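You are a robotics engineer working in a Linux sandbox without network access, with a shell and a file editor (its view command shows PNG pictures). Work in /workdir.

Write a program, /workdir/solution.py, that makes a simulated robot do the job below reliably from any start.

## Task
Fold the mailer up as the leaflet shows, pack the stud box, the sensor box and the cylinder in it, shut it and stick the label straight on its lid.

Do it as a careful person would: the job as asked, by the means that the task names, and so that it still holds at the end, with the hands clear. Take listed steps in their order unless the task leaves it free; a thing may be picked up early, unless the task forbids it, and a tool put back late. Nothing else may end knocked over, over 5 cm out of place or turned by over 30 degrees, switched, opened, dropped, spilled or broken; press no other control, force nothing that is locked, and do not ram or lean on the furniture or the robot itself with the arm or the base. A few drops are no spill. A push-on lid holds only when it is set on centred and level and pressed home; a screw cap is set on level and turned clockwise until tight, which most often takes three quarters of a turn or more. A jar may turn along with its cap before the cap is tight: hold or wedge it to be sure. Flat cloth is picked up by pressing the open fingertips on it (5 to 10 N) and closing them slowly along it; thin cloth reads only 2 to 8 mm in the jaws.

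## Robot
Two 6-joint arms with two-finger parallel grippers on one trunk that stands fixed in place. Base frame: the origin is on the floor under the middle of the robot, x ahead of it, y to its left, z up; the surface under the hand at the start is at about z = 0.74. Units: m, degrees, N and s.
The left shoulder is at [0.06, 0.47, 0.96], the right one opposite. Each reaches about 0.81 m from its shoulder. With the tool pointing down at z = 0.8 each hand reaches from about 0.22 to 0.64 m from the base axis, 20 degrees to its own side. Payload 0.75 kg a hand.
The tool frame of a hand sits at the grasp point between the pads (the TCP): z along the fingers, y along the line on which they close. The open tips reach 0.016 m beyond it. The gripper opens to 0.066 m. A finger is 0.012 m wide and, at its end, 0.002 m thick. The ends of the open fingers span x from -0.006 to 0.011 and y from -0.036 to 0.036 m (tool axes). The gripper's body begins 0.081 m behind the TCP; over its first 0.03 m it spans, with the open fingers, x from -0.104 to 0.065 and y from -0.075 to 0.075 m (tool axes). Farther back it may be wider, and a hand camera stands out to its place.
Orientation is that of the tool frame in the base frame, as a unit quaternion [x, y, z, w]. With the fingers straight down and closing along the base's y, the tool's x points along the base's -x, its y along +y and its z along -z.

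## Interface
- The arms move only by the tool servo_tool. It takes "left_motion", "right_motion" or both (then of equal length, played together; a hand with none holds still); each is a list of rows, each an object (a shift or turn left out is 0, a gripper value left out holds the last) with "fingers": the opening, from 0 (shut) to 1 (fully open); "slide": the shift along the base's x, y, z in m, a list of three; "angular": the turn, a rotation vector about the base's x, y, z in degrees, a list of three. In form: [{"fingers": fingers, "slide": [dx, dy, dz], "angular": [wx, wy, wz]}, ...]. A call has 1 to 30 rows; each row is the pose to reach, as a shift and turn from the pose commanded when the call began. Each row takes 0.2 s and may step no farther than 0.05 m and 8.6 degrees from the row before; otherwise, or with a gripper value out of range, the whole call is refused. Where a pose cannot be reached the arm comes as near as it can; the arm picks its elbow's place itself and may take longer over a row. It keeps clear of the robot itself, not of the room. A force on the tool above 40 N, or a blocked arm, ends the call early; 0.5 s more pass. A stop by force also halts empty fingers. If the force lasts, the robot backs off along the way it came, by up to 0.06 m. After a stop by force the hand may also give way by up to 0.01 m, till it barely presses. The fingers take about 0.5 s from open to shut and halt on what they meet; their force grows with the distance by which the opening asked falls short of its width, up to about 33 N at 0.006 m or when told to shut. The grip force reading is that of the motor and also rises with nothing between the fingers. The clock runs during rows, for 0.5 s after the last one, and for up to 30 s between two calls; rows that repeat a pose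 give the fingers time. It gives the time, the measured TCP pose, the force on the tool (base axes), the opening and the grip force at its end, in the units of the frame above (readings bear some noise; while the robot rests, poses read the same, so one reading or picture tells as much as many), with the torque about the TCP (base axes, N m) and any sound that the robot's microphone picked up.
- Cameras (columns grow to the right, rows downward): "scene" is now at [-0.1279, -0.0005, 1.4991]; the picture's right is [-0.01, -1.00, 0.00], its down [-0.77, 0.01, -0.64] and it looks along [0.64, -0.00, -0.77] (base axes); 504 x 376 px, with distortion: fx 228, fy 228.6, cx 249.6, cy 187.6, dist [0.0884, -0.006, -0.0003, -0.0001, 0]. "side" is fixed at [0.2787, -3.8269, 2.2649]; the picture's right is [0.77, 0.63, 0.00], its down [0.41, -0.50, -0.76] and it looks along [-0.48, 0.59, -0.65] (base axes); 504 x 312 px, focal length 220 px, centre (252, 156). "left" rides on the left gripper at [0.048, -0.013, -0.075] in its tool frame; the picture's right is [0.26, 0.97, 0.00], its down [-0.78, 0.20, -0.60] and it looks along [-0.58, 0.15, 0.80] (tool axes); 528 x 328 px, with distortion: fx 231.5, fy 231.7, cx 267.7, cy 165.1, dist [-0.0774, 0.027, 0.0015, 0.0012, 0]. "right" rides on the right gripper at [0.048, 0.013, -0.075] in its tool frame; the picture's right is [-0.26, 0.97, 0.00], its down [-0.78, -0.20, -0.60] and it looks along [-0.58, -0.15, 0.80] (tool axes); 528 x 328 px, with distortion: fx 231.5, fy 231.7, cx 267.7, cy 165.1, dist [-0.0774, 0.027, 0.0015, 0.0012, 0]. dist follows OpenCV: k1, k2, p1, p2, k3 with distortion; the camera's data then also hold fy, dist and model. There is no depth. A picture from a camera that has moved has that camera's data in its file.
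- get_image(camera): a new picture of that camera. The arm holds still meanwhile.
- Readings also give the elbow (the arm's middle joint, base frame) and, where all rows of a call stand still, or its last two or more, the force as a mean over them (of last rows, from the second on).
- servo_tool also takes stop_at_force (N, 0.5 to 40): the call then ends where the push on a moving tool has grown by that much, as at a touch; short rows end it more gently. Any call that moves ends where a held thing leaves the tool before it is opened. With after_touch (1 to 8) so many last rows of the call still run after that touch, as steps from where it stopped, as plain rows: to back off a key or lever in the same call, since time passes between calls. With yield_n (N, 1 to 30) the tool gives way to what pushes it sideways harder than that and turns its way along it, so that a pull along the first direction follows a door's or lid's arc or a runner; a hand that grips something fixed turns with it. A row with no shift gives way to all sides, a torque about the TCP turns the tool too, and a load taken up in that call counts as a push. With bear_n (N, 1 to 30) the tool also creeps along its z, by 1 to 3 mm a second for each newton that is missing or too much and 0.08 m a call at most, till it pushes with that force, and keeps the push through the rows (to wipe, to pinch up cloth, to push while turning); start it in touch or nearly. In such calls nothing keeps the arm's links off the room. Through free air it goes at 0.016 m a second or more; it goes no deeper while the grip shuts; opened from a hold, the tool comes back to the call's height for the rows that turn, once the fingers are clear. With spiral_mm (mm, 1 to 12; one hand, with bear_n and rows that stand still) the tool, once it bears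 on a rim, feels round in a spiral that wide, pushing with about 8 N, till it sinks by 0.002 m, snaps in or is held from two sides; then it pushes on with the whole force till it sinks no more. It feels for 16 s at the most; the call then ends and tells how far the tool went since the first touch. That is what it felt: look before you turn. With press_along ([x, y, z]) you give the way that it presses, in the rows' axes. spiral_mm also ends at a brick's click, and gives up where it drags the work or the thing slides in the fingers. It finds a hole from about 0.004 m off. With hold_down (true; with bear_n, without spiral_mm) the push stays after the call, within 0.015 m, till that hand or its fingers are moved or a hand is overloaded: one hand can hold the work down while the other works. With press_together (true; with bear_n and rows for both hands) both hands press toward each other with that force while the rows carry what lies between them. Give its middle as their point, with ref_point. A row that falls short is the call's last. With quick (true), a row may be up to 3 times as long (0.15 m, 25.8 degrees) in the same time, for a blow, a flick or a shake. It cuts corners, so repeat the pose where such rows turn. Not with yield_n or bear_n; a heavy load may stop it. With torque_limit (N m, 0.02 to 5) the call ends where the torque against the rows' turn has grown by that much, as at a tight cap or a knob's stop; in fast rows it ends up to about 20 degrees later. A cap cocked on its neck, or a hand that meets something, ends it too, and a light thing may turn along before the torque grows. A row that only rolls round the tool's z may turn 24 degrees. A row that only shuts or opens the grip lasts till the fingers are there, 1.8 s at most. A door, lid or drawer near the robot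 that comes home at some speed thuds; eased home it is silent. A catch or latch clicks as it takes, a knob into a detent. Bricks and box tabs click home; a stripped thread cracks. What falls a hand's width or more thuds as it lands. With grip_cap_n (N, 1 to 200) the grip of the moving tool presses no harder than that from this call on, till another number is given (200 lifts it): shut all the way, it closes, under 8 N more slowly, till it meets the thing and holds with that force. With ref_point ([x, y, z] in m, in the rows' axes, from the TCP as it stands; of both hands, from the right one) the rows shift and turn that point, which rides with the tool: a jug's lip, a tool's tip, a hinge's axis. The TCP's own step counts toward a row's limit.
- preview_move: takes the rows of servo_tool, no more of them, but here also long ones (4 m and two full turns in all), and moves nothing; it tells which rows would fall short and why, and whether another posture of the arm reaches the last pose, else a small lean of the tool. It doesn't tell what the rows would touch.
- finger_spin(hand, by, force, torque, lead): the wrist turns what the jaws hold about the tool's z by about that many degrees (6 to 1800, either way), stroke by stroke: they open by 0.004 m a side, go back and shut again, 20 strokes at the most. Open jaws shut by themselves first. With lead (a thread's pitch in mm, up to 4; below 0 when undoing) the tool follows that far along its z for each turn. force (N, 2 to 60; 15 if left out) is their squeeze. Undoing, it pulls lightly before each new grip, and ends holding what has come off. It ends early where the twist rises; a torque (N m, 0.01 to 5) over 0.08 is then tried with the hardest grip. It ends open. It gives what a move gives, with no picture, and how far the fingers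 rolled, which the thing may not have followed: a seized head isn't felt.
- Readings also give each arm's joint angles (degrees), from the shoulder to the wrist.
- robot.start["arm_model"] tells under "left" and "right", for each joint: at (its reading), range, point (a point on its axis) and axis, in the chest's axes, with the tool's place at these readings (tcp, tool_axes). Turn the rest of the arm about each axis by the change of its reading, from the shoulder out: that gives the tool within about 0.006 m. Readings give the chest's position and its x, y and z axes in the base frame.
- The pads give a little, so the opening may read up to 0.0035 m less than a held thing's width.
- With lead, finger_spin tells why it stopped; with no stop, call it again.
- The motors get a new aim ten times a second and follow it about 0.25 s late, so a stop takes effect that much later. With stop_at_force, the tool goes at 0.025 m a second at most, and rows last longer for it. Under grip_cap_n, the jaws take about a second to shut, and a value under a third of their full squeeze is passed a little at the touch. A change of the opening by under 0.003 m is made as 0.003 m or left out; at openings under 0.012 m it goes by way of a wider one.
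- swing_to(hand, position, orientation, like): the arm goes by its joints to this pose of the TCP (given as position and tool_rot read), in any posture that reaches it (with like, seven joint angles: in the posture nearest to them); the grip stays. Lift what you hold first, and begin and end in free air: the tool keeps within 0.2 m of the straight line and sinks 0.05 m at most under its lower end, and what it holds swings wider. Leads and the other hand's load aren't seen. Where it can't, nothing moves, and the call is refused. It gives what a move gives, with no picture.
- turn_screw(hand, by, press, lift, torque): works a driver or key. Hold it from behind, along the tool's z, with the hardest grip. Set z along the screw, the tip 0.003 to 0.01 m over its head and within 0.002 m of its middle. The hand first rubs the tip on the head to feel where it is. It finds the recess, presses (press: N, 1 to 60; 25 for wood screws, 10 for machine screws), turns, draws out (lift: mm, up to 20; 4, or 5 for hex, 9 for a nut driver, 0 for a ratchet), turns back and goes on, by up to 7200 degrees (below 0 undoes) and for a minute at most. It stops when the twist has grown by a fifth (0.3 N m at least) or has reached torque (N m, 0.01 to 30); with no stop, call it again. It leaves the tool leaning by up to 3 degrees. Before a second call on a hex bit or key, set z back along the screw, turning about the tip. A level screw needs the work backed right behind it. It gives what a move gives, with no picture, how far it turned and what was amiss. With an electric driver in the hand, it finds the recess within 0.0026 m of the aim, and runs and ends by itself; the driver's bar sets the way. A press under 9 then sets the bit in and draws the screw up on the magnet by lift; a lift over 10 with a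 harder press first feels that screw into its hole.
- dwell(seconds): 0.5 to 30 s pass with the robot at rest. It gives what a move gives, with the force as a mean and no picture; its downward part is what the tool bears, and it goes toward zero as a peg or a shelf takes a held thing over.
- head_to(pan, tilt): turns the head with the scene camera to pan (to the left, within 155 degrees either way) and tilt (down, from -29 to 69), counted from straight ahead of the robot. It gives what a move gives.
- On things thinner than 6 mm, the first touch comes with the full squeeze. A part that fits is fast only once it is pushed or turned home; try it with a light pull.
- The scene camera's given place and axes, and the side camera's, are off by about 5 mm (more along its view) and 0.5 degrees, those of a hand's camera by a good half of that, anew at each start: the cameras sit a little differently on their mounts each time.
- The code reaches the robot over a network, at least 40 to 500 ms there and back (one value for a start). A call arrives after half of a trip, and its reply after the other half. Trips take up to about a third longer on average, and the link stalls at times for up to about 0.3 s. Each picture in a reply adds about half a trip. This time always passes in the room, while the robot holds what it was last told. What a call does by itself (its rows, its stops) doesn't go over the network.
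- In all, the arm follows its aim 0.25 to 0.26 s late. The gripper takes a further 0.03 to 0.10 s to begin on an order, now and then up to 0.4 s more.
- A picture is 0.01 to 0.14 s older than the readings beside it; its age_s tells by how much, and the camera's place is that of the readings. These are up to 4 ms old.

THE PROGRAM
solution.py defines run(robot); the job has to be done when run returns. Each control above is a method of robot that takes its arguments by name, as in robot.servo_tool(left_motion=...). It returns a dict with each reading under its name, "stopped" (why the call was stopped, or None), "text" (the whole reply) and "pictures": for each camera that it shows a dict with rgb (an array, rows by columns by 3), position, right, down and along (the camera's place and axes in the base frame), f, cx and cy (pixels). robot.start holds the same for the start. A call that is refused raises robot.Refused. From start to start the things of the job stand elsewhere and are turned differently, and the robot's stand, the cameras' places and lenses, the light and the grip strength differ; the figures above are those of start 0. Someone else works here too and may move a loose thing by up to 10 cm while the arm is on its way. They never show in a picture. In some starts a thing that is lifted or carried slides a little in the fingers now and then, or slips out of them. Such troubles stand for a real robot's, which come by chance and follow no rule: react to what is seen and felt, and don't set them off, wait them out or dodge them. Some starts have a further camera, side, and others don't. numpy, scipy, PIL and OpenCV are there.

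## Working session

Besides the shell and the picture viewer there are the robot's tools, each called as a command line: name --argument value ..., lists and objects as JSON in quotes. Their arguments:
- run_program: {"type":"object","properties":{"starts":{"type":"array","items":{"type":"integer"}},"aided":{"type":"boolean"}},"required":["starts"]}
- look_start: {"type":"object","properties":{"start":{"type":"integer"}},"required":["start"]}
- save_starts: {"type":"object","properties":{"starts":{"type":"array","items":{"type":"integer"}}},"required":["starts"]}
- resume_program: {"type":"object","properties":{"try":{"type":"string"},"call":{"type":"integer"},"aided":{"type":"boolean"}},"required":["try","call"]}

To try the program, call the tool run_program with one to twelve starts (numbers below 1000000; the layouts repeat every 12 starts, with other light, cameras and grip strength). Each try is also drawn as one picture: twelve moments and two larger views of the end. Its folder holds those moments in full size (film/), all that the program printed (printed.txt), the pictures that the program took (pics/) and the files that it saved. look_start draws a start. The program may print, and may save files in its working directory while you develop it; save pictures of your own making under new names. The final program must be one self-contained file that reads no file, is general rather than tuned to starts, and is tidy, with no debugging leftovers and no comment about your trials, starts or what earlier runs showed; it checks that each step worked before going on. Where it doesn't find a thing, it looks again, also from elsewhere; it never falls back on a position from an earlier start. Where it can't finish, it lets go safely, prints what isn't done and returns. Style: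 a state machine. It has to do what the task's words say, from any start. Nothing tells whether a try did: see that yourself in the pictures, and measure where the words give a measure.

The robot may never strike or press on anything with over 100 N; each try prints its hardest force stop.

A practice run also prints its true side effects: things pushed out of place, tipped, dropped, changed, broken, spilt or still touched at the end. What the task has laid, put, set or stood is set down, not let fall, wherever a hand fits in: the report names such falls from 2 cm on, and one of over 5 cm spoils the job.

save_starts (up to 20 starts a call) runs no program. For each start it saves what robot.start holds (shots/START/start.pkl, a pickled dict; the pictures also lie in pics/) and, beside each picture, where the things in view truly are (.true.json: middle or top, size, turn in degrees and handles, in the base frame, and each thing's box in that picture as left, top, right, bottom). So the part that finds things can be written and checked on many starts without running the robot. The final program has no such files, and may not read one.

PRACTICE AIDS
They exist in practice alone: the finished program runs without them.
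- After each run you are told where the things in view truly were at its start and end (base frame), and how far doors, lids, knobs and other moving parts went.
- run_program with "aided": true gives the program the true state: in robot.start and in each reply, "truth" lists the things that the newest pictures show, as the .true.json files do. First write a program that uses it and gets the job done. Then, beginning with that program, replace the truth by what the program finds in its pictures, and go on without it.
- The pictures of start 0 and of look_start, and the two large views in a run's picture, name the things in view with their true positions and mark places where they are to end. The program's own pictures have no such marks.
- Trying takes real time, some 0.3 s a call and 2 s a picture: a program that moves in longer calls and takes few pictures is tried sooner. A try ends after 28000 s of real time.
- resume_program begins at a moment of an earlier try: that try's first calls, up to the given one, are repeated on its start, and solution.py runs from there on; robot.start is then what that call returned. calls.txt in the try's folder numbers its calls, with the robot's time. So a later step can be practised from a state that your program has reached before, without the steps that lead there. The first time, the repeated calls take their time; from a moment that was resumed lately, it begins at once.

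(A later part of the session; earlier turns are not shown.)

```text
truly, at the start (base frame, m): mailer middle [0.353, 0.106, 0.741], turned -125.0 degrees; stud box middle [0.276, 0.437, 0.749], turned -68.0 degrees; mailer inside top [0.356, 0.103, 0.743], turned -125.0 degrees; sensor box middle [0.508, 0.457, 0.748], turned -5.0 degrees; cylinder middle [0.37, 0.335, 0.748], turned 152.0 degrees; label middle [0.529, -0.3, 0.815], turned -53.0 degrees; mailer right back ear middle [0.355, -0.042, 0.741], turned to 0.0 degrees (shut 90.0, open 0.0); mailer right outer wall middle [0.278, -0.001, 0.741], turned to -0.0 degrees (shut 90.0, open 0.0); mailer back wall middle [0.425, 0.055, 0.741], turned to -0.0 degrees (shut 90.0, open 0.0); mailer right wall top middle [0.258, -0.03, 0.741], turned to 0.0 degrees (shut 90.0, open 0.0); mailer right lid wing middle [0.433, -0.085, 0.741], turned to 0.0 degrees (shut 90.0, open 0.0); mailer right inner wall middle [0.239, -0.058, 0.741], turned to 0.0 degrees (shut 90.0, open 0.0); mailer lid middle [0.496, 0.006, 0.741], turned to -0.0 degrees (shut 90.0, open 0.0); mailer right front ear middle [0.213, 0.057, 0.741], turned to -0.0 degrees (shut 90.0, open 0.0); mailer front wall middle [0.281, 0.156, 0.741], turned to 0.0 degrees (shut 90.0, open 0.0); mailer left back ear middle [0.492, 0.155, 0.741], turned to 0.0 degrees (shut 90.0, open 0.0)
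truly, at the end (base frame, m): mailer inside top [0.384, 0.077, 0.743], turned -102.0 degrees; label middle [0.258, -0.405, 0.936], turned 120.0 degrees; mailer left wall top middle [0.399, 0.171, 0.804], turned to 92.2 degrees (shut 90.0, open 0.0); mailer left outer wall middle [0.4, 0.175, 0.773], turned to 89.6 degrees (shut 90.0, open 0.0); mailer left lid wing middle [0.398, 0.161, 0.779], turned to 94.9 degrees (shut 90.0, open 0.0); orange sensor plug middle [0.531, -0.573, 0.765], turned -90.0 degrees; label feeder middle [0.565, -0.273, 0.777], turned -54.0 degrees; mailer front wall middle [0.324, 0.089, 0.773], turned to 89.4 degrees (shut 90.0, open 0.0); mailer lid middle [0.38, 0.078, 0.802], turned to 91.3 degrees (shut 90.0, open 0.0)
truly, parts that move: mailer right back ear turns from 90 (shut) to 0 (open) degrees: 0 at the start, -20.5 to 142 on the way, 89.5 at the end; mailer right outer wall turns from 90 (shut) to 0 (open) degrees: -0 at the start, -0.1 to 90.4 on the way, 89.6 at the end; mailer back wall turns from 90 (shut) to 0 (open) degrees: -0 at the start, -0 to 131.9 on the way, 90.9 at the end; mailer right wall top turns from 90 (shut) to 0 (open) degrees: 0 at the start, -4.9 to 98.8 on the way, 89.6 at the end; mailer right lid wing turns from 90 (shut) to 0 (open) degrees: 0 at the start, -1.6 to 172 on the way, 95 at the end; mailer right inner wall turns from 90 (shut) to 0 (open) degrees: 0 at the start, 0 to 110.1 on the way, 89.7 at the end; mailer lid turns from 90 (shut) to 0 (open) degrees: -0 at the start, -79.2 to 91.5 on the way, 91.3 at the end; mailer right front ear turns from 90 (shut) to 0 (open) degrees: -0 at the start, -35.5 to 145.8 on the way, 89.5 at the end
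lay label: a move was cut short (out of reach)
lay label: a move was cut short (out of reach)
lay label: a move was cut short (out of reach)
lay label: a move was cut short (out of reach)
lay label: a move was cut short (out of reach)
lay label: a move was cut short (out of reach)
not done: the label is not stuck on

start 199: the program ran to its end; ended at 1431 s after 668 calls; force stops 0; side effects: none; picture: runs/107_start199/film.png
truly, at the start (base frame, m): mailer middle [0.318, 0.061, 0.741], turned -108.0 degrees; stud box middle [0.356, 0.418, 0.749], turned 167.0 degrees; mailer inside top [0.322, 0.06, 0.743], turned -108.0 degrees; sensor box middle [0.47, 0.433, 0.748], turned -75.0 degrees; cylinder middle [0.462, 0.315, 0.748], turned 156.0 degrees; label middle [0.329, -0.281, 0.815], turned -82.0 degrees; mailer right outer wall middle [0.279, -0.063, 0.741], turned to -0.0 degrees (shut 90.0, open 0.0); mailer front wall middle [0.234, 0.088, 0.741], turned to 0.0 degrees (shut 90.0, open 0.0); mailer back wall middle [0.402, 0.035, 0.741], turned to -0.0 degrees (shut 90.0, open 0.0); mailer right wall top middle [0.268, -0.096, 0.741], turned to 0.0 degrees (shut 90.0, open 0.0); mailer right back ear middle [0.364, -0.079, 0.741], turned to 0.0 degrees (shut 90.0, open 0.0); mailer right inner wall middle [0.258, -0.128, 0.741], turned to 0.0 degrees (shut 90.0, open 0.0); mailer left outer wall middle [0.357, 0.185, 0.741], turned to -0.0 degrees (shut 90.0, open 0.0); mailer left front ear middle [0.272, 0.202, 0.741], turned to -0.0 degrees (shut 90.0, open 0.0); mailer lid middle [0.484, 0.009, 0.741], turned to -0.0 degrees (shut 90.0, open 0.0); mailer right lid wing middle [0.451, -0.097, 0.741], turned to 0.0 degrees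 (shut 90.0, open 0.0)
truly, at the end (base frame, m): label middle [0.346, 0.059, 0.804], turned -89.0 degrees; label feeder middle [0.374, -0.275, 0.777], turned -82.0 degrees; mailer left wall top middle [0.346, 0.18, 0.805], turned to 90.1 degrees (shut 90.0, open 0.0); mailer left outer wall middle [0.346, 0.183, 0.773], turned to 89.6 degrees (shut 90.0, open 0.0); mailer left inner wall middle [0.346, 0.176, 0.774], turned to 89.3 degrees (shut 90.0, open 0.0); mailer left lid wing middle [0.348, 0.169, 0.779], turned to 96.5 degrees (shut 90.0, open 0.0); orange sensor plug middle [0.531, -0.523, 0.765], turned -90.0 degrees; mailer lid middle [0.349, 0.085, 0.802], turned to 91.5 degrees (shut 90.0, open 0.0); mailer front wall middle [0.292, 0.083, 0.773], turned to 89.4 degrees (shut 90.0, open 0.0); mailer back wall middle [0.405, 0.086, 0.773], turned to 90.9 degrees (shut 90.0, open 0.0); yellow sensor lead middle [0.617, -0.55, 0.754]; orange sensor plug middle [0.531, -0.723, 0.765], turned -90.0 degrees
truly, parts that move: mailer right outer wall turns from 90 (shut) to 0 (open) degrees: -0 at the start, -0 to 90.4 on the way, 89.6 at the end; mailer front wall turns from 90 (shut) to 0 (open) degrees: 0 at the start, 0 to 149.2 on the way, 89.4 at the end; mailer back wall turns from 90 (shut) to 0 (open) degrees: -0 at the start, -0 to 145.7 on the way, 90.9 at the end; mailer right wall top turns from 90 (shut) to 0 (open) degrees: 0 at the start, -1.7 to 99.1 on the way, 93.2 at the end; mailer right back ear turns from 90 (shut) to 0 (open) degrees: 0 at the start, -21.7 to 139 on the way, 89.5 at the end; mailer right inner wall turns from 90 (shut) to 0 (open) degrees: 0 at the start, -0.1 to 106.6 on the way, 86.1 at the end; mailer left outer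 wall turns from 90 (shut) to 0 (open) degrees: -0 at the start, -0 to 90.4 on the way, 89.6 at the end; mailer left front ear turns from 90 (shut) to 0 (open) degrees: -0 at the start, -30.7 to 151.3 on the way, 89.5 at the end

start 200: the program ran to its end; ended at 1204 s after 667 calls; force stops 0; side effects: none; picture: runs/107_start200/film.png
truly, at the start (base frame, m): mailer middle [0.322, 0.077, 0.741], turned -45.0 degrees; stud box middle [0.286, 0.408, 0.749], turned -96.0 degrees; mailer inside top [0.324, 0.079, 0.743], turned -45.0 degrees; sensor box middle [0.374, 0.439, 0.748], turned 115.0 degrees; cylinder middle [0.496, 0.471, 0.748], turned -9.0 degrees; label middle [0.491, -0.303, 0.815], turned -74.0 degrees; mailer front wall middle [0.26, 0.014, 0.741], turned to 0.0 degrees (shut 90.0, open 0.0); mailer right front ear middle [0.346, -0.069, 0.741], turned to -0.0 degrees (shut 90.0, open 0.0); mailer right outer wall middle [0.414, -0.015, 0.741], turned to -0.0 degrees (shut 90.0, open 0.0); mailer back wall middle [0.384, 0.139, 0.741], turned to -0.0 degrees (shut 90.0, open 0.0); mailer left outer wall middle [0.229, 0.168, 0.741], turned to -0.0 degrees (shut 90.0, open 0.0); mailer right wall top middle [0.439, -0.039, 0.741], turned to 0.0 degrees (shut 90.0, open 0.0); mailer left lid wing middle [0.366, 0.278, 0.741], turned to 0.0 degrees (shut 90.0, open 0.0); mailer right back ear middle [0.468, 0.054, 0.741], turned to 0.0 degrees (shut 90.0, open 0.0); mailer left wall top middle [0.204, 0.192, 0.741], turned to 0.0 degrees (shut 90.0, open 0.0); mailer right inner wall middle [0.463, -0.063, 0.741], turned to 0.0 degrees (shut 90.0, open 0.0)
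truly, at the end (base frame, m): mailer middle [0.348, 0.079, 0.741], turned -91.0 degrees; mailer inside top [0.352, 0.079, 0.743], turned -91.0 degrees; label middle [0.346, 0.059, 0.804], turned -91.0 degrees; mailer left wall top middle [0.349, 0.174, 0.804], turned to 90.5 degrees (shut 90.0, open 0.0); mailer left outer wall middle [0.349, 0.177, 0.773], turned to 89.6 degrees (shut 90.0, open 0.0); mailer left inner wall middle [0.349, 0.17, 0.773], turned to 88.9 degrees (shut 90.0, open 0.0); mailer left lid wing middle [0.35, 0.164, 0.779], turned to 95.7 degrees (shut 90.0, open 0.0); orange sensor plug middle [0.531, -0.573, 0.765], turned -90.0 degrees; label feeder middle [0.534, -0.29, 0.777], turned -75.0 degrees; mailer lid middle [0.349, 0.079, 0.802], turned to 91.5 degrees (shut 90.0, open 0.0); mailer front wall middle [0.291, 0.08, 0.773], turned to 89.4 degrees (shut 90.0, open 0.0); mailer back wall middle [0.404, 0.078, 0.773], turned to 90.9 degrees (shut 90.0, open 0.0); orange sensor plug middle [0.531, -0.727, 0.765], turned -90.0 degrees
truly, parts that move: mailer front wall turns from 90 (shut) to 0 (open) degrees: 0 at the start, 0 to 152 on the way, 89.4 at the end; mailer right front ear turns from 90 (shut) to 0 (open) degrees: -0 at the start, -42.2 to 153 on the way, 89.5 at the end; mailer right outer wall turns from 90 (shut) to 0 (open) degrees: -0 at the start, -0.1 to 90.4 on the way, 89.6 at the end; mailer back wall turns from 90 (shut) to 0 (open) degrees: -0 at the start, -0 to 128.5 on the way, 90.9 at the end; mailer left outer wall turns from 90 (shut) to 0 (open) degrees: -0 at the start, -0.1 to 91.7 on the way, 89.6 at the end; mailer right wall top turns from 90 (shut) to 0 (open) degrees: 0 at the start, -3.6 to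 99.2 on the way, 91.6 at the end; mailer left lid wing turns from 90 (shut) to 0 (open) degrees: 0 at the start, -11.6 to 172 on the way, 95.7 at the end; mailer right back ear turns from 90 (shut) to 0 (open) degrees: 0 at the start, -23.8 to 139.8 on the way, 89.5 at the end
take label: the label has not left the feeder

start 201: the program ran to its end; ended at 1204 s after 651 calls; force stops 0; side effects: none; picture: runs/107_start201/film.png
truly, at the start (base frame, m): mailer middle [0.34, 0.113, 0.741], turned -105.0 degrees; stud box middle [0.487, 0.424, 0.749], turned -35.0 degrees; mailer inside top [0.343, 0.112, 0.743], turned -105.0 degrees; sensor box middle [0.281, 0.397, 0.748], turned -134.0 degrees; cylinder middle [0.52, 0.246, 0.748], turned -135.0 degrees; label middle [0.311, -0.325, 0.815], turned -88.0 degrees; mailer right outer wall middle [0.305, -0.012, 0.741], turned to -0.0 degrees (shut 90.0, open 0.0); mailer right wall top middle [0.296, -0.046, 0.741], turned to 0.0 degrees (shut 90.0, open 0.0); mailer left inner wall middle [0.392, 0.305, 0.741], turned to 0.0 degrees (shut 90.0, open 0.0); mailer right inner wall middle [0.287, -0.079, 0.741], turned to 0.0 degrees (shut 90.0, open 0.0); mailer right front ear middle [0.224, 0.02, 0.741], turned to -0.0 degrees (shut 90.0, open 0.0); mailer left wall top middle [0.383, 0.272, 0.741], turned to 0.0 degrees (shut 90.0, open 0.0); mailer right back ear middle [0.392, -0.025, 0.741], turned to 0.0 degrees (shut 90.0, open 0.0); mailer left outer wall middle [0.374, 0.238, 0.741], turned to -0.0 degrees (shut 90.0, open 0.0); mailer left front ear middle [0.288, 0.252, 0.741], turned to -0.0 degrees (shut 90.0, open 0.0); mailer front wall middle [0.255, 0.136, 0.741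], turned to 0.0 degrees (shut 90.0, open 0.0)
truly, at the end (base frame, m): label middle [0.334, 0.056, 0.804], turned -96.0 degrees; label feeder middle [0.356, -0.323, 0.777], turned -88.0 degrees; mailer left wall top middle [0.343, 0.173, 0.805], turned to 89.8 degrees (shut 90.0, open 0.0); mailer left outer wall middle [0.343, 0.177, 0.773], turned to 89.6 degrees (shut 90.0, open 0.0); mailer left lid wing middle [0.344, 0.163, 0.779], turned to 95.1 degrees (shut 90.0, open 0.0); orange sensor plug middle [0.531, -0.573, 0.765], turned -90.0 degrees; mailer lid middle [0.337, 0.078, 0.802], turned to 91.5 degrees (shut 90.0, open 0.0); mailer front wall middle [0.28, 0.082, 0.773], turned to 89.4 degrees (shut 90.0, open 0.0); mailer back wall middle [0.393, 0.075, 0.773], turned to 90.9 degrees (shut 90.0, open 0.0)
truly, parts that move: mailer right outer wall turns from 90 (shut) to 0 (open) degrees: -0 at the start, -0 to 90.4 on the way, 89.6 at the end; mailer right wall top turns from 90 (shut) to 0 (open) degrees: 0 at the start, -3.4 to 93.8 on the way, 89.4 at the end; mailer left inner wall turns from 90 (shut) to 0 (open) degrees: 0 at the start, 0 to 110.2 on the way, 89.6 at the end; mailer right inner wall turns from 90 (shut) to 0 (open) degrees: 0 at the start, 0 to 110.3 on the way, 90 at the end; mailer right front ear turns from 90 (shut) to 0 (open) degrees: -0 at the start, -37.4 to 150.6 on the way, 89.5 at the end; mailer left wall top turns from 90 (shut) to 0 (open) degrees: 0 at the start, -5.1 to 98.4 on the way, 89.8 at the end; mailer right back ear turns from 90 (shut) to 0 (open) degrees: 0 at the start, -34.6 to 138.4 on the way, 89.5 at the end; mailer left outer wall turns from 90 (shut) to 0 (open) degrees: -0 at the start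, -0 to 94.2 on the way, 89.6 at the end

start 202: the program ran to its end; ended at 1335 s after 654 calls; force stops 0; side effects: none; picture: runs/107_start202/film.png
truly, at the start (base frame, m): mailer middle [0.317, 0.01, 0.741], turned -98.0 degrees; stud box middle [0.335, 0.349, 0.749], turned -84.0 degrees; mailer inside top [0.321, 0.01, 0.743], turned -98.0 degrees; sensor box middle [0.548, 0.226, 0.748], turned 166.0 degrees; cylinder middle [0.428, 0.443, 0.748], turned 1.0 degrees; label middle [0.412, -0.266, 0.815], turned -126.0 degrees; mailer front wall middle [0.23, 0.023, 0.741], turned to 0.0 degrees (shut 90.0, open 0.0); mailer right outer wall middle [0.299, -0.118, 0.741], turned to -0.0 degrees (shut 90.0, open 0.0); mailer right front ear middle [0.214, -0.096, 0.741], turned to -0.0 degrees (shut 90.0, open 0.0); mailer left inner wall middle [0.344, 0.208, 0.741], turned to 0.0 degrees (shut 90.0, open 0.0); mailer back wall middle [0.404, -0.002, 0.741], turned to -0.0 degrees (shut 90.0, open 0.0); mailer right wall top middle [0.294, -0.153, 0.741], turned to 0.0 degrees (shut 90.0, open 0.0); mailer left wall top middle [0.34, 0.174, 0.741], turned to 0.0 degrees (shut 90.0, open 0.0); mailer right back ear middle [0.386, -0.121, 0.741], turned to 0.0 degrees (shut 90.0, open 0.0); mailer left front ear middle [0.247, 0.141, 0.741], turned to -0.0 degrees (shut 90.0, open 0.0); mailer left outer wall middle [0.335, 0.139, 0.741], turned to -0.0 degrees (shut 90.0, open 0.0)
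truly, at the end (base frame, m): mailer middle [0.356, 0.082, 0.741], turned -89.0 degrees; mailer inside top [0.36, 0.082, 0.743], turned -89.0 degrees; label middle [0.358, 0.06, 0.804], turned -89.0 degrees; label feeder middle [0.448, -0.292, 0.777], turned -125.0 degrees; mailer left wall top middle [0.354, 0.177, 0.804], turned to 91.7 degrees (shut 90.0, open 0.0); mailer left outer wall middle [0.354, 0.18, 0.773], turned to 89.6 degrees (shut 90.0, open 0.0); mailer left inner wall middle [0.354, 0.173, 0.773], turned to 87.6 degrees (shut 90.0, open 0.0); mailer left lid wing middle [0.355, 0.168, 0.779], turned to 92.7 degrees (shut 90.0, open 0.0); orange sensor plug middle [0.531, -0.573, 0.765], turned -90.0 degrees; mailer lid middle [0.356, 0.082, 0.802], turned to 91.5 degrees (shut 90.0, open 0.0); mailer front wall middle [0.299, 0.081, 0.773], turned to 89.4 degrees (shut 90.0, open 0.0); mailer back wall middle [0.412, 0.083, 0.773], turned to 90.9 degrees (shut 90.0, open 0.0)
truly, parts that move: mailer front wall turns from 90 (shut) to 0 (open) degrees: 0 at the start, 0 to 151.7 on the way, 89.4 at the end; mailer right outer wall turns from 90 (shut) to 0 (open) degrees: -0 at the start, -0 to 90.4 on the way, 89.6 at the end; mailer right front ear turns from 90 (shut) to 0 (open) degrees: -0 at the start, -41 to 151.2 on the way, 89.5 at the end; mailer left inner wall turns from 90 (shut) to 0 (open) degrees: 0 at the start, 0 to 110 on the way, 87.6 at the end; mailer back wall turns from 90 (shut) to 0 (open) degrees: -0 at the start, -0 to 134.3 on the way, 90.9 at the end; mailer right wall top turns from 90 (shut) to 0 (open) degrees: 0 at the start, -1.8 to 99.1 on the way, 90.8 at the end; mailer left wall top turns from 90 (shut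) to 0 (open) degrees: 0 at the start, -3.6 to 97.3 on the way, 91.7 at the end; mailer right back ear turns from 90 (shut) to 0 (open) degrees: 0 at the start, -22.3 to 138.4 on the way, 89.5 at the end

start 203: the program ran to its end; ended at 1340 s after 660 calls; force stops 0; side effects: none; picture: runs/107_start203/film.png
truly, at the start (base frame, m): mailer middle [0.307, 0.045, 0.741], turned -88.0 degrees; stud box middle [0.276, 0.355, 0.749], turned -68.0 degrees; mailer inside top [0.311, 0.045, 0.743], turned -88.0 degrees; sensor box middle [0.373, 0.356, 0.748], turned -68.0 degrees; cylinder middle [0.478, 0.301, 0.748], turned -88.0 degrees; label middle [0.282, -0.276, 0.815], turned -82.0 degrees; mailer left inner wall middle [0.302, 0.244, 0.741], turned to 0.0 degrees (shut 90.0, open 0.0); mailer right outer wall middle [0.311, -0.085, 0.741], turned to -0.0 degrees (shut 90.0, open 0.0); mailer right front ear middle [0.224, -0.078, 0.741], turned to -0.0 degrees (shut 90.0, open 0.0); mailer front wall middle [0.22, 0.042, 0.741], turned to 0.0 degrees (shut 90.0, open 0.0); mailer right wall top middle [0.312, -0.12, 0.741], turned to 0.0 degrees (shut 90.0, open 0.0); mailer right back ear middle [0.397, -0.073, 0.741], turned to 0.0 degrees (shut 90.0, open 0.0); mailer back wall middle [0.396, 0.047, 0.741], turned to -0.0 degrees (shut 90.0, open 0.0); mailer left wall top middle [0.303, 0.209, 0.741], turned to 0.0 degrees (shut 90.0, open 0.0); mailer right inner wall middle [0.313, -0.154, 0.741], turned to 0.0 degrees (shut 90.0, open 0.0); mailer left back ear middle [0.391, 0.167, 0.741], turned to 0.0 degrees (shut 90.0, open 0.0)
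truly, at the end (base frame, m): mailer middle [0.347, 0.09, 0.741], turned -91.0 degrees; mailer inside top [0.351, 0.09, 0.743], turned -91.0 degrees; label middle [0.348, 0.066, 0.804], turned -92.0 degrees; label feeder middle [0.327, -0.27, 0.777], turned -82.0 degrees; mailer left wall top middle [0.349, 0.185, 0.804], turned to 91.1 degrees (shut 90.0, open 0.0); mailer left outer wall middle [0.349, 0.188, 0.773], turned to 89.6 degrees (shut 90.0, open 0.0); mailer left inner wall middle [0.348, 0.181, 0.773], turned to 88.2 degrees (shut 90.0, open 0.0); mailer left lid wing middle [0.349, 0.175, 0.779], turned to 95.8 degrees (shut 90.0, open 0.0); orange sensor plug middle [0.531, -0.573, 0.765], turned -90.0 degrees; mailer lid middle [0.347, 0.09, 0.802], turned to 91.5 degrees (shut 90.0, open 0.0); mailer front wall middle [0.29, 0.091, 0.773], turned to 89.4 degrees (shut 90.0, open 0.0); mailer back wall middle [0.403, 0.089, 0.773], turned to 90.9 degrees (shut 90.0, open 0.0)
truly, parts that move: mailer left inner wall turns from 90 (shut) to 0 (open) degrees: 0 at the start, 0 to 109.8 on the way, 88.2 at the end; mailer right outer wall turns from 90 (shut) to 0 (open) degrees: -0 at the start, -0 to 90.4 on the way, 89.6 at the end; mailer right front ear turns from 90 (shut) to 0 (open) degrees: -0 at the start, -32.7 to 149.6 on the way, 89.5 at the end; mailer front wall turns from 90 (shut) to 0 (open) degrees: 0 at the start, 0 to 149.6 on the way, 89.4 at the end; mailer right wall top turns from 90 (shut) to 0 (open) degrees: 0 at the start, 0 to 99.5 on the way, 92 at the end; mailer right back ear turns from 90 (shut) to 0 (open) degrees: 0 at the start, -30.1 to 135.4 on the way, 89.5 at the end; mailer back wall turns from 90 (shut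) to 0 (open) degrees: -0 at the start, -0 to 132.4 on the way, 90.9 at the end; mailer left wall top turns from 90 (shut) to 0 (open) degrees: 0 at the start, -3.9 to 96 on the way, 91.1 at the end
```

```bash
cd /workdir && python3 dev/check.py 107; cat src/75_label.py; grep -n "def label_grasp" -A75 src/90_job.py
```

```text
# ---------------------------------------------------------------- the label

LID_TOP = 66.0                                # height of the shut lid in mm
LABEL_GOAL = (0, -20)                         # where the leaflet shows the label's middle on the shut mailer
LABEL_GRIP = np.array([-28, 37, 0.0])         # where the fingertips take it, on the part that overhangs the feeder
DABBING = attitude(-90, 0, 20)


class LabelGrasp:
    """A way to take the label from the hand's own side, with one finger over it and one under it."""

    def __init__(self, side, heading, pitch, flip):
        self.side, self.heading, self.pitch, self.flip = side, heading, pitch, flip
        self.point = LABEL_GRIP.copy()

    def step(self, height, pitch=None, back=0):
        """Point and tool axes in the label's frame."""
        along = rot('z', -self.heading) @ rot('y', self.pitch if pitch is None else pitch) @ [1, 0, 0]
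        return self.point + [0, 0, height] - back * along, pointing(along, self.flip * np.cross(along, [0, 0, 1]))

    def taking(self):
        return [self.step(2, back=42), self.step(3), self.step(60)]

    def laying(self):
        return [self.step(height, pitch, back) for height, pitch, back in
                ((80, 10, 0), (45, 8, -4), (32, 8, -4), (22, 10, -2), (13, 14, 0), (5, 24, 0), (16, 24, 27), (55, 24, 75))]


def label_goal(mailer):
    return Place(*mailer.world([*LABEL_GOAL, 0])[:2], mailer.angle, mailer.rise + LID_TOP * MM)


def choose_label_grasp(hands, bench, error):
    """The roomiest way to take the label, were it off by an error (mm), that also lets it be laid on the lid; or None."""
    blocks = bench.blocks(without=['label', 'lid', 'flap'])
    robot = {name: blocks.pop(name) for name in ('deck', 'left base', 'right base')}
    goal, options = Thing(label_goal(bench.mailer.place)), []
    for grasp in [LabelGrasp(*g) for g in itertools.product(SIDES, range(40, 116, 5), (22, 30, 38), (1, -1))]:
        hand = Hand(hands, bench, bench.label, grasp.side)
        poses = [hand.pose(*s) for s in grasp.taking()]
        poses += [(p + np.array(error) * MM, R) for p, R in poses[::-1]] + [hand.at(goal).pose(*s) for s in grasp.laying()[::2]]
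        postures = list(itertools.takewhile(lambda q: q is not None, (hand.arm.reach(*pose) for pose in poses)))
        if len(postures) == len(poses) and all(q[4] > np.radians(12) and max(abs(q[[3, 5]])) < np.radians(160) for q in postures):
            taking = gaps(*hand.arm.spheres(postures[:3], 24 * MM), blocks).min() / MM
            laying = gaps(*hand.arm.spheres(postures[6:], 0), blocks)[:, 10:].min() / MM
            if taking > 4 and laying > -2 and gaps(*hand.arm.spheres(postures[6:], 0), robot).min() > 18 * MM:
                options.append((min(taking, 9) + min(laying, 4) - abs(grasp.heading - 75) / 20 - grasp.pitch / 3
                                - 3 * (grasp.side == 'left') + grasp.flip / 2, grasp, postures[:6]))
    options.sort(key=lambda option: -option[0])
    return next((grasp for _, grasp, postures in options if hands.allows(grasp.side, postures)), None)


def dab(hand, y):
    """Presses the label down with both fingertips, one near each long edge."""
    hand.go(([0, y, 14], DABBING))
    hand.settle()
    hand.go(([0, y, 2], DABBING), speed=30)
    hand.press([0, 0, -5])


def slide_box(hand, way):
    """Draws the shut box along the bench, with both fingertips on its lid."""
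    hand.travel([0, 20, 50], DABBING, 50)
    dab(hand, 0)
    hand.drag(MIRROR[hand.side] @ way)


def nudge_feeder(hand):
    """Pushes the feeder's rear end a little toward the middle of the bench, which turns its label away from the robot's deck."""
    axes = attitude(-90, 0, 20)
    hand.travel([85, 82, 30], axes, 0)
    hand.go(([85, 78, -25], axes))
    hand.go(([85, 16, -25], axes), speed=25)
    hand.go(([85, 40, -25], axes), ([85, 55, 40], axes))
334:    def label_grasp(self):
335-        """After a trouble a grasp with more room is sought, even if the feeder has to be nudged for it."""
336-        if self.troubles['take label']:
337-            grasp = choose_label_grasp(self.hands, self.bench, [-10, -8, 0])
338-            if grasp or not self.visits['move feeder']:
339-                return grasp
340-        return choose_label_grasp(self.hands, self.bench, [-5, 0, 0])
341-
342-    # ------------------------------------------------------------ states
343-
344-    def survey(self):
345-        """Finds the things, and calibrates the arms and cameras on the flat blank."""
346-        self.rest()
347-        self.find_label()
348-        place = self.mailer.place = self.search('mailer', self.eyes.find_blank, 'left')
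349-        views = []
350-        for side in SIDES:
351-            for pose in survey_poses(side, place):
352-                self.both.travel_to(side, pose)
353-                views.append(self.eyes.shoot(side))
354-            self.both.travel_to(side, rest_pose(side))
355-        if not place.near(self.search('mailer', self.eyes.find_blank, 'left'), 4, 1.5):
356-            return 'survey'
357-        self.eyes.calibrate(views + [self.eyes.shoot('scene')])
358-        self.find_label()
359-        return 'make room'
360-
361-    def make_room(self):
362-        """Sets aside the items that lie where the mailer is to be folded."""
363-        items = self.bench.items
364-        if not all(thing.place for thing in items.values()):
365-            self.find_items()
366-        crowding = [name for name, thing in items.items() if self.room_for(name, thing.place) < 42]
367-        if not crowding:
368-            self.look(self.both)
369-            return 'square up'
370-        name = max(crowding, key=lambda n: [grasp[0] for grasp in item_grasps(self.left.at(items[n]), n)])
371-        self.set_aside(self.take_item(name))
372-        return 'make room'
373-
374-    def square_up(self):
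375-        if self.stands('back'):
376-            return 'move up'
377-        return 'back wall' if self.bring_to(self.station(0.315, 0.06)) else 'square up'
378-
379-    def back_wall(self):
380-        self.hold_down(self.right, -15, -50, 50, attitude(-90, -12, 22), 0, (4, -1, -20))
381-        if self.folds['back'] < 15:
382-            self.lift(self.left, lift_lid, 17, lid=27)
383-        pinch_lid(self.left, self.folds['back'], self.folds['lid'])
384-        if self.left.opening() < 1:
385-            raise Trouble('the lid could not be gripped')
386-        raise_back_wall(self.left)
387-        self.folds.update(back=70, lid=15)
388-        self.look(back=108, lid=-50)
389-        if self.folds['lid'] > -20:
390-            self.left.go(at_lid(45, 35))
391-            self.folds.update(back=30, lid=35)
392-            raise Trouble('the back wall did not swing over')
393-        self.left.go(at_lid(110, -60, twist=10), at_lid(128, -68, twist=5), at_lid(138, -72), speed=80)
394-        self.right.let_go([0, 0, 15], [-15, 160, 66])
395-        crease_back_wall(self.left)
396-        self.folds.update(back=73, lid=-48)
397-        self.look(self.both, back=73, lid=-48, left_back_ear=-12, right_back_ear=-12)
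398-        if not self.stands('back'):
399-            raise Trouble('the back wall does not stand')
400-        return 'move up'
401-
402-    def move_up(self):
403-        if self.stands('front'):
404-            return 'right ears'
405-        return 'front wall' if self.bring_to(self.station(0.405, 0.06)) else 'move up'
406-
407-    def front_wall(self):
408-        if self.folds['front'] <= 17:
409-            self.hold_down(self.right, 9, 72, 50, attitude(-66, 4, 35), 0, (-7, 0, -26))
```

View /workdir/pics/packed.png

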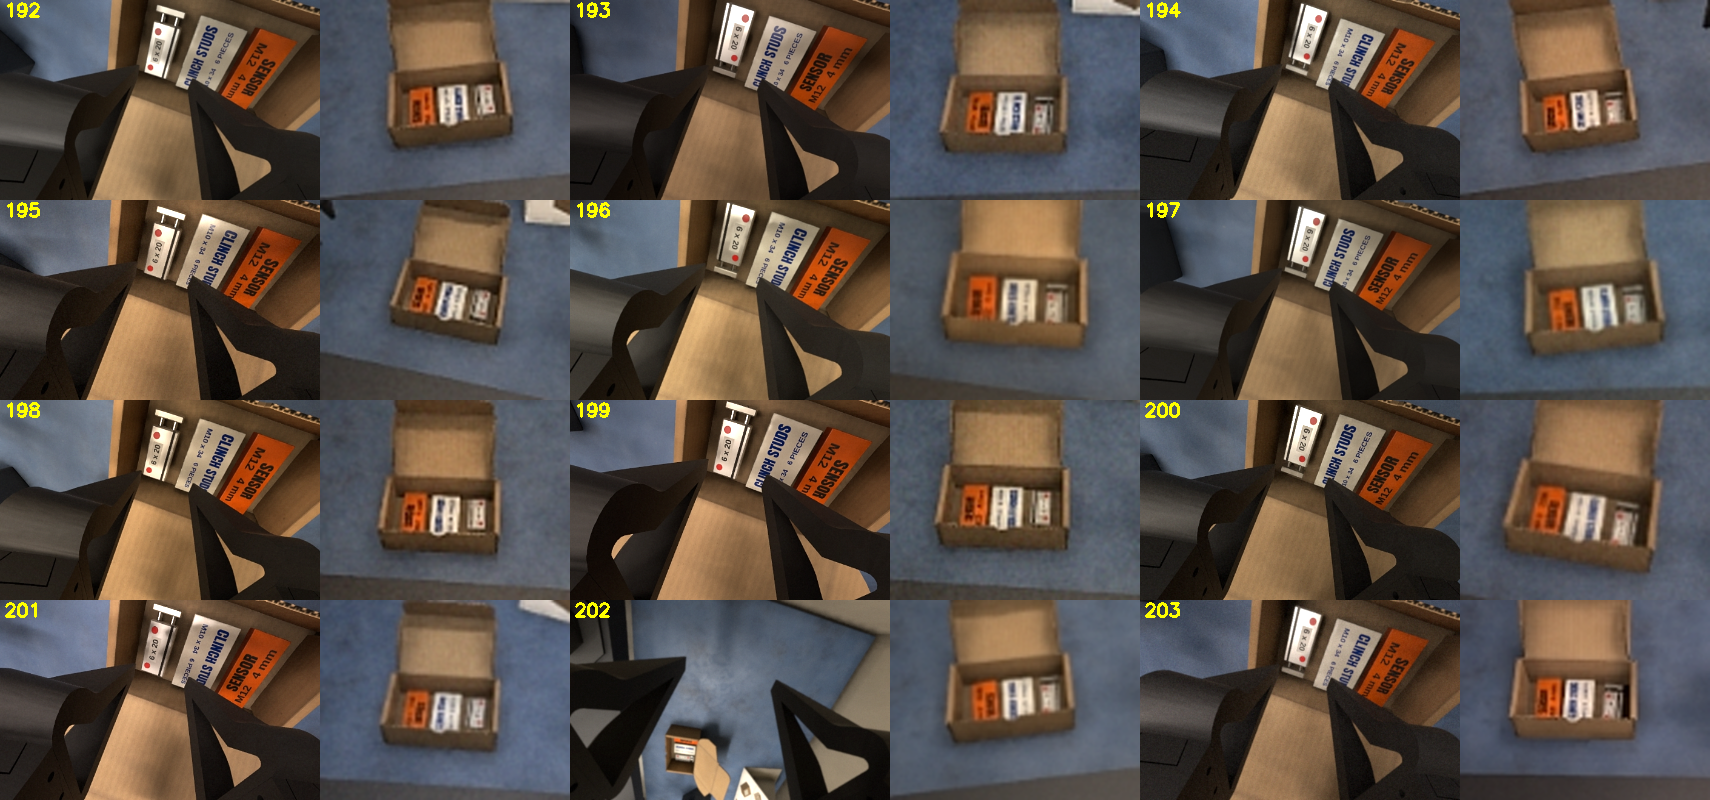

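View /workdir/pics/finished.png

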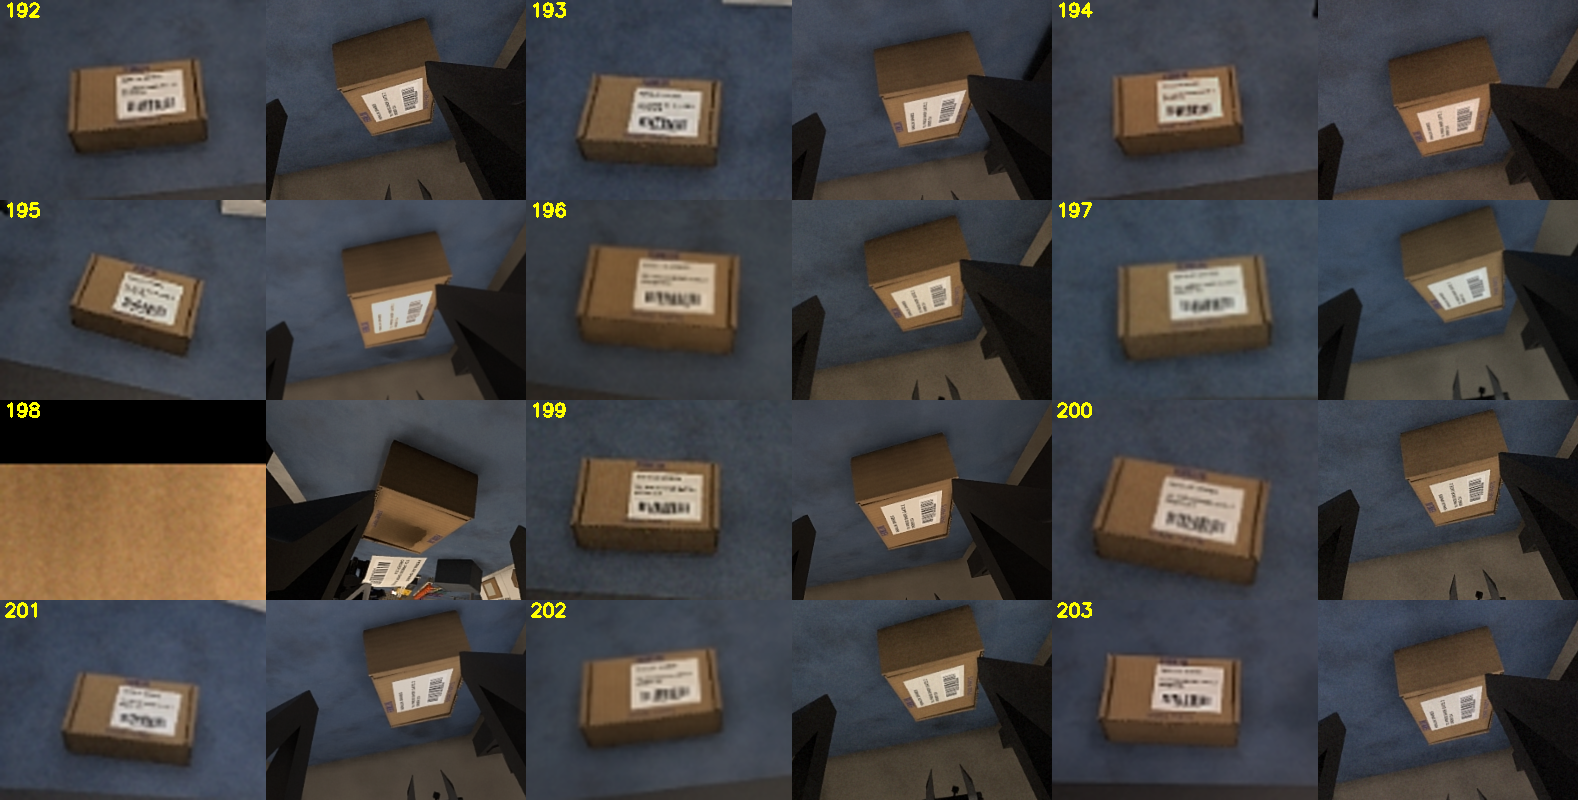

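```bash
cd /workdir && grep -n "def take_label" -A85 src/90_job.py; cat src/20_arm.py | sed -n 1,200p
```

```text
568:    def take_label(self):
569-        self.rest()
570-        self.find_label()
571-        grasp, label = self.label_grasp(), self.bench.label
572-        if not grasp:
573-            return 'move feeder' if self.mailer.place.near(LABELLING, 15, 90) else 'move box'
574-        hand = Hand(self.hands, self.bench, label, grasp.side)
575-        near, grip, lifted = grasp.taking()
576-        hand.travel(*near, 26)
577-        seen = self.eyes.find_label_close(self.eyes.shoot(grasp.side), label.place)
578-        if not seen:
579-            raise Trouble('the label is not where it was')
580-        label.place = seen
581-        hand.go(grasp.step(2, back=30))
582-        hand.settle()
583-        hand.go(grip, speed=50)
584-        hand.grip(0, rows=5)
585-        hand.grip(0)
586-        if hand.opening() < 6:
587-            hand.go(grasp.step(12), speed=20)
588-        if hand.opening() > 1.5:
589-            hand.go(grip, speed=20)
590-            raise Trouble('the fingers have met the feeder')
591-        self.grasp = grasp
592-        hand.go(lifted, speed=30)
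593-        label.place = None
594-        if self.eyes.find_label([self.eyes.shoot(grasp.side)], seen, 8):
595-            self.grasp = None
596-            raise Trouble('the label has not left the feeder')
597-        return 'lay label'
598-
599-    def lay_label(self):
600-        if not self.grasp:
601-            return 'press label'
602-        aim, goal = Thing(label_goal(self.mailer.place)), Thing()
603-        hand = Hand(self.hands, self.bench, aim, self.grasp.side)
604-        presser = (self.left if hand.side == 'right' else self.right).at(goal)
605-        above, *down, out, away = self.grasp.laying()
606-        hand.travel(*above)
607-        hand.settle()
608-        self.look(presser)
609-        goal.place = label_goal(self.mailer.place)
610-        if not goal.place.near(aim.place, 10, 5):
611-            return 'lay label'
612-        views = [self.eyes.shoot(name) for name in ('scene', presser.side)]
613-        hanging = self.eyes.find_held_label(views, aim.place, MIRROR[hand.side] @ above[0]) or aim.place
614-        aim.place = goal.place.absolute(hanging.relative(aim.place))
615-        hand.go(down[0])
616-        hand.settle()
617-        hand.go(*down[1:], speed=25)
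618-        presser.travel([0, 30, 50], DABBING, 50)
619-        dab(presser, 20)
620-        hand.grip(6)
621-        self.grasp = None
622-        hand.go(out, speed=25)
623-        hand.go(away)
624-        presser.let_go([0, 0, 15], [0, 30, 60])
625-        return 'press label'
626-
627-    def press_label(self):
628-        self.look(self.both, lid=90)
629-        goal = label_goal(self.mailer.place)
630-        label = self.eyes.find_label([self.eyes.shoot(name) for name in ('scene', *SIDES)], goal, 28)
631-        if not label:
632-            return 'take label'
633-        presser = self.left.at(Thing(label))
634-        presser.travel([0, 20, 50], DABBING, 50)
635-        for y in (0, 20, 38, -20, -38):
636-            dab(presser, y)
637-            presser.let_go([0, 0, 15])
638-        return 'finish'
639-
640-    def finish(self):
641-        self.look(self.both, lid=90)
642-        if self.folds['lid'] < 84:
643-            print('not done: the lid has come open')
644-        goal = label_goal(self.mailer.place)
645-        label = self.eyes.find_label([self.eyes.shoot(name) for name in ('scene', *SIDES)], goal, 28)
646-        if not (label and label.near(goal, 15, 5)):
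647-            print('not done: the label is not straight in its place on the lid')
648-        self.rest()
649-        return 'done'
650-
651-    # ------------------------------------------------------------ troubles
652-
653-    def attempt(self, *actions):


# ---------------------------------------------------------------- arms

CAMERA_AT = {'left': np.array([48.0, -13.0, -75.0]) * MM, 'right': np.array([48.0, 13.0, -75.0]) * MM}
CAMERA_AXES = {'left': Rotation.from_matrix([[0.2555, -0.7753, -0.5776], [0.9668, 0.2052, 0.1521],
                                             [0.0, -0.5973, 0.802]]).as_matrix()}
CAMERA_AXES['right'] = np.diag([1, -1, 1]) @ CAMERA_AXES['left'] @ np.diag([-1, 1, 1])
JOINTS = [0, 1, 3, 4, 5, 6]
# Joint behaviour in radians; the terms "per lever" scale with the hand's lever arm about the joint.
STICTION = np.radians([0.18, 0.40, 0.42, 0.17, 0.25, 0.20])
STICTION_PER_LEVER = np.radians([0, 1.4, 0, 0, 0, 0])
SAG_PER_LEVER = np.radians([0, 2.9, 1.1, 1.0, 1.0, 0])
FLEX_PER_LEVER = np.radians([0, 0.2, 1.7, 1.0, 0, 0])
STIFFNESS = np.array([134.0, 300.0, 400.0, 53.0, 110.0, 15.0])     # N m per radian
REVERSAL = np.radians([0.06, 0.08, 0.10, 0.15, 0.15, 0.2])
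NO_CARGO = np.zeros((0, 4))


def hand_spheres(side, opening):
    """Spheres (x, y, z, radius in the tool frame) that cover a hand."""
    fingers = [(x, s * (opening / MM / 2 + y), z, r) for s in (1, -1) for x, y, z, r in
               ((3, 1, 11, 5), (2, 4, 0, 9), (0, 8, -20, 15), (-1, 13, -45, 24), (-4, 13, -66, 24))]
    rail = [(x, y, -90, 20) for x in (-17, 7) for y in (-62, -31, 0, 31, 62)]
    rest = [(44, -13 * SIGN[side], -86, 24), (-52, 0, -118, 32), (-88, 0, -118, 32),
            (0, 0, -125, 42), (0, 0, -165, 42), (0, 0, -205, 45)]
    return np.array(fingers + rail + rest) * MM


class Arm:
    """One arm: its kinematics, its calibration and what it was last told."""

    def __init__(self, start, side):
        model = start['arm_model'][side]
        chest = np.array(start['chest position'])
        self.side = side
        self.zero = np.radians(np.array(model['at'])[JOINTS])
        self.limits = np.radians(np.array(model['range'])[JOINTS])
        self.points = np.array(model['point'])[JOINTS] + chest
        self.axes = unit(np.array(model['axis'])[JOINTS])
        self.tcp = np.array(model['tcp']) + chest
        self.tool = Rotation.from_matrix(np.array(model['tool_axes']).T).as_matrix()
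        self.cal = np.zeros(15)               # joint offsets, camera shift, camera turn, base shift
        self.read(start)
        self.goal = self.q.copy()             # motor angles that are wanted
        self.slack = np.zeros(6)              # -1..1: the side on which each joint's friction is taken up
        self.load = np.zeros(3)               # the force that the fingertips are to bear on the work
        self.cargo = NO_CARGO                 # spheres that cover what the hand holds
        self.sent = self.aim(self.goal)

    def read(self, reply):
        side = self.side
        q = np.radians(np.array(reply[side + '_joint angles'])[JOINTS])
        self.q = self.solve(np.array(reply[side + '_position']),
                            Rotation.from_quat(reply[side + '_tool_rot']).as_matrix(), q, true=False)[0]
        self.width = reply[side + '_grip_width']
        self.force = np.array(reply[side + '_contact_force'])

    def chain(self, q):
        """TCP position, tool axes and Jacobian of the ideal arm."""
        R, t, axes, points = np.eye(3), np.zeros(3), [], []
        for axis, point, turn in zip(self.axes, self.points, q - self.zero):
            axes.append(R @ axis)
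            points.append(R @ point + t)
            step = spin(axis * turn)
            t = t + R @ (point - step @ point)
            R = R @ step
        p, axes = R @ self.tcp + t, np.array(axes)
        return p, R @ self.tool, np.vstack([np.cross(axes, p - np.array(points)).T, axes.T])

    def levers(self, q):
        _, R, J = self.chain(q)
        return -(J[:3] + np.cross(J[3:].T, -0.12 * R[:, 2]).T)[2]

    def pose(self, q=None, cal=None):
        """The true TCP pose at given motor angles (by default, where the arm is)."""
        q = self.q if q is None else q
        cal = self.cal if cal is None else cal
        p, R, _ = self.chain(q + cal[:6] - FLEX_PER_LEVER * self.levers(q))
        return p + cal[12:15], R

    def camera(self, q=None, cal=None):
        cal = self.cal if cal is None else cal
        p, R = self.pose(q, cal)
        return p + R @ (CAMERA_AT[self.side] + cal[6:9]), R @ CAMERA_AXES[self.side] @ spin(cal[9:12])

    def tip(self, at=TIP):
        p, R = self.pose()
        return p + R @ at

    def solve(self, p, R, q, true=True):
        """Motor angles for a pose, and whether the arm can take them."""
        if true:
            p, q = p - self.cal[12:15], q + self.cal[:6]
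        for _ in range(40):
            p0, R0, J = self.chain(q)
            error = np.r_[p - p0, unspin(R @ R0.T)]
            if np.abs(error).max() < 1e-5:
                break
            step = np.linalg.solve(J.T @ J + 1e-6 * np.eye(6), J.T @ error)
            q = q + step * min(1.0, 0.3 / np.abs(step).max())
        if true:
            q = q - self.cal[:6] + FLEX_PER_LEVER * self.levers(q - self.cal[:6])
        inside = np.all(q > self.limits[:, 0] + 0.05) and np.all(q < self.limits[:, 1] - 0.05)
        return q, bool(np.abs(error).max() < 1e-3 and inside and q[2] > np.radians(22))

    def natural(self, p, R):
        """A first guess of the motor angles for a pose: elbow up, forearm rolled as little as it can be."""
        wrist = p - 0.2 * R[:, 2] - self.points[1]
        heading = np.arctan2(wrist[1], wrist[0])
        q = np.array([heading * np.sign(self.axes[0][2]), 0.3, 1.7, 0.0, 0.0, 0.0])
        for _ in range(8):
            at, axes, J = self.chain(q)
            J = J[:3, :3] + np.cross(J[3:, :3].T, -0.2 * axes[:, 2]).T
            q[:3] += np.clip(np.linalg.lstsq(J, wrist + self.points[1] - at + 0.2 * axes[:, 2], rcond=1e-3)[0], -0.4, 0.4)
        _, axes, J = self.chain(q)
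        along, across = J[3:, 3], J[3:, 4]
        forward = along * np.sign(along @ axes[:, 2])
        bend = np.cross(forward, R[:, 2])
        q[3] = np.arctan2(np.cross(across, bend) @ along, across @ bend)
        q[4] = np.arctan2(np.linalg.norm(bend), forward @ R[:, 2])
        _, axes, J = self.chain(q)
        q[5] = np.arctan2(np.cross(axes[:, 0], R[:, 0]) @ J[3:, 5], axes[:, 0] @ R[:, 0])
        return q

    def reach(self, p, R):
        """Motor angles for a pose, in the natural posture; None if it is out of reach."""
        q, fine = self.solve(p, R, self.natural(p, R))
        return q if fine else None

    def stretch(self, tip, R, q):
        """Motor angles near q that put the fingertips on a point; if it must, the wrist leans toward the shoulder."""
        axis = np.cross(unit((tip - self.points[1]) * [1, 1, 0]), [0, 0, 1])
        for lean in np.arange(0, 22, 1.5):
            axes = spin(np.radians(lean) * axis) @ R
            found, fine = self.solve(tip - axes @ TIP, axes, q)
            if fine:
                return found
        raise Trouble('the %s hand cannot reach %s' % (self.side, np.round(tip, 3)))

    def spheres(self, postures, opening):
        """For each posture the middles of the spheres that cover hand and forearm; and their radii."""
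        R, t, joints = np.eye(3)[None], np.zeros((1, 3)), []
        for axis, point, turn in zip(self.axes, self.points, (np.atleast_2d(postures) + self.cal[:6] - self.zero).T):
            joints.append(R @ point + t)
            step = Rotation.from_rotvec(np.outer(turn, axis)).as_matrix()
            t, R = t + np.einsum('nij,nj->ni', R * np.ones_like(step), point - step @ point), R @ step
        hand = np.vstack([hand_spheres(self.side, opening), self.cargo])
        forearm = joints[4][:, None] + np.linspace(0.2, 1, 5)[:, None] * (joints[2] - joints[4])[:, None]
        middles = (R @ self.tcp + t)[:, None] + hand[:, :3] @ (R @ self.tool).transpose(0, 2, 1)
        return np.concatenate([middles, forearm], 1), np.r_[hand[:, 3], [0.04] * 5]

    def aim(self, q):
        """The pose to command so that the joints come to q against sag, friction and the load."""
        levers = self.levers(q)
        _, R, J = self.chain(q)
        bend = (J[:3] + np.cross(J[3:].T, R @ TIP).T).T @ self.load / STIFFNESS
        friction = self.slack * (STICTION + STICTION_PER_LEVER * np.abs(levers))
        return self.chain(q - SAG_PER_LEVER * levers + friction + bend)[:2]

    def advance(self, q, load):
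        """Takes q as the next goal and gives the pose to command for it."""
        self.slack = np.clip(self.slack + (q - self.goal) / REVERSAL, -1, 1)
        self.goal, self.load = q, load
        return self.aim(q)

    def rebase(self):
        """In free air: takes the measured angles as the ones that the present command leads to."""
        self.goal, self.load = self.q.copy(), np.zeros(3)
        self.sent = self.aim(self.q)

    def miss(self):
        """How far the fingertips are from their goal, as a vector."""
        p, R = self.pose(self.goal)
        return self.tip() - p - R @ TIP


class Hands:
    """Moves both arms along paths of true TCP poses."""

    def __init__(self, robot):
        self.robot = robot
        self.arms = {side: Arm(robot.start, side) for side in SIDES}
        self.reply = robot.start
        self.clicks = self.stops = 0

    def __getitem__(self, side):
        return self.arms[side]

    def take(self, reply):
        self.reply = reply
        self.clicks += sum(line.count('click') for line in reply['text'].split('\n') if line.startswith('heard'))
        for arm in self.arms.values():
            arm.read(reply)

    def trace(self, paths, speed):
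        """Motor angles, one set a row, along straight lines through each hand's poses; and the rows of each leg."""
        plans, counts = {side: [self.arms[side].goal] for side in paths}, []
        last = {side: self.arms[side].pose(self.arms[side].goal) for side in paths}
        for poses in zip(*paths.values()):
```

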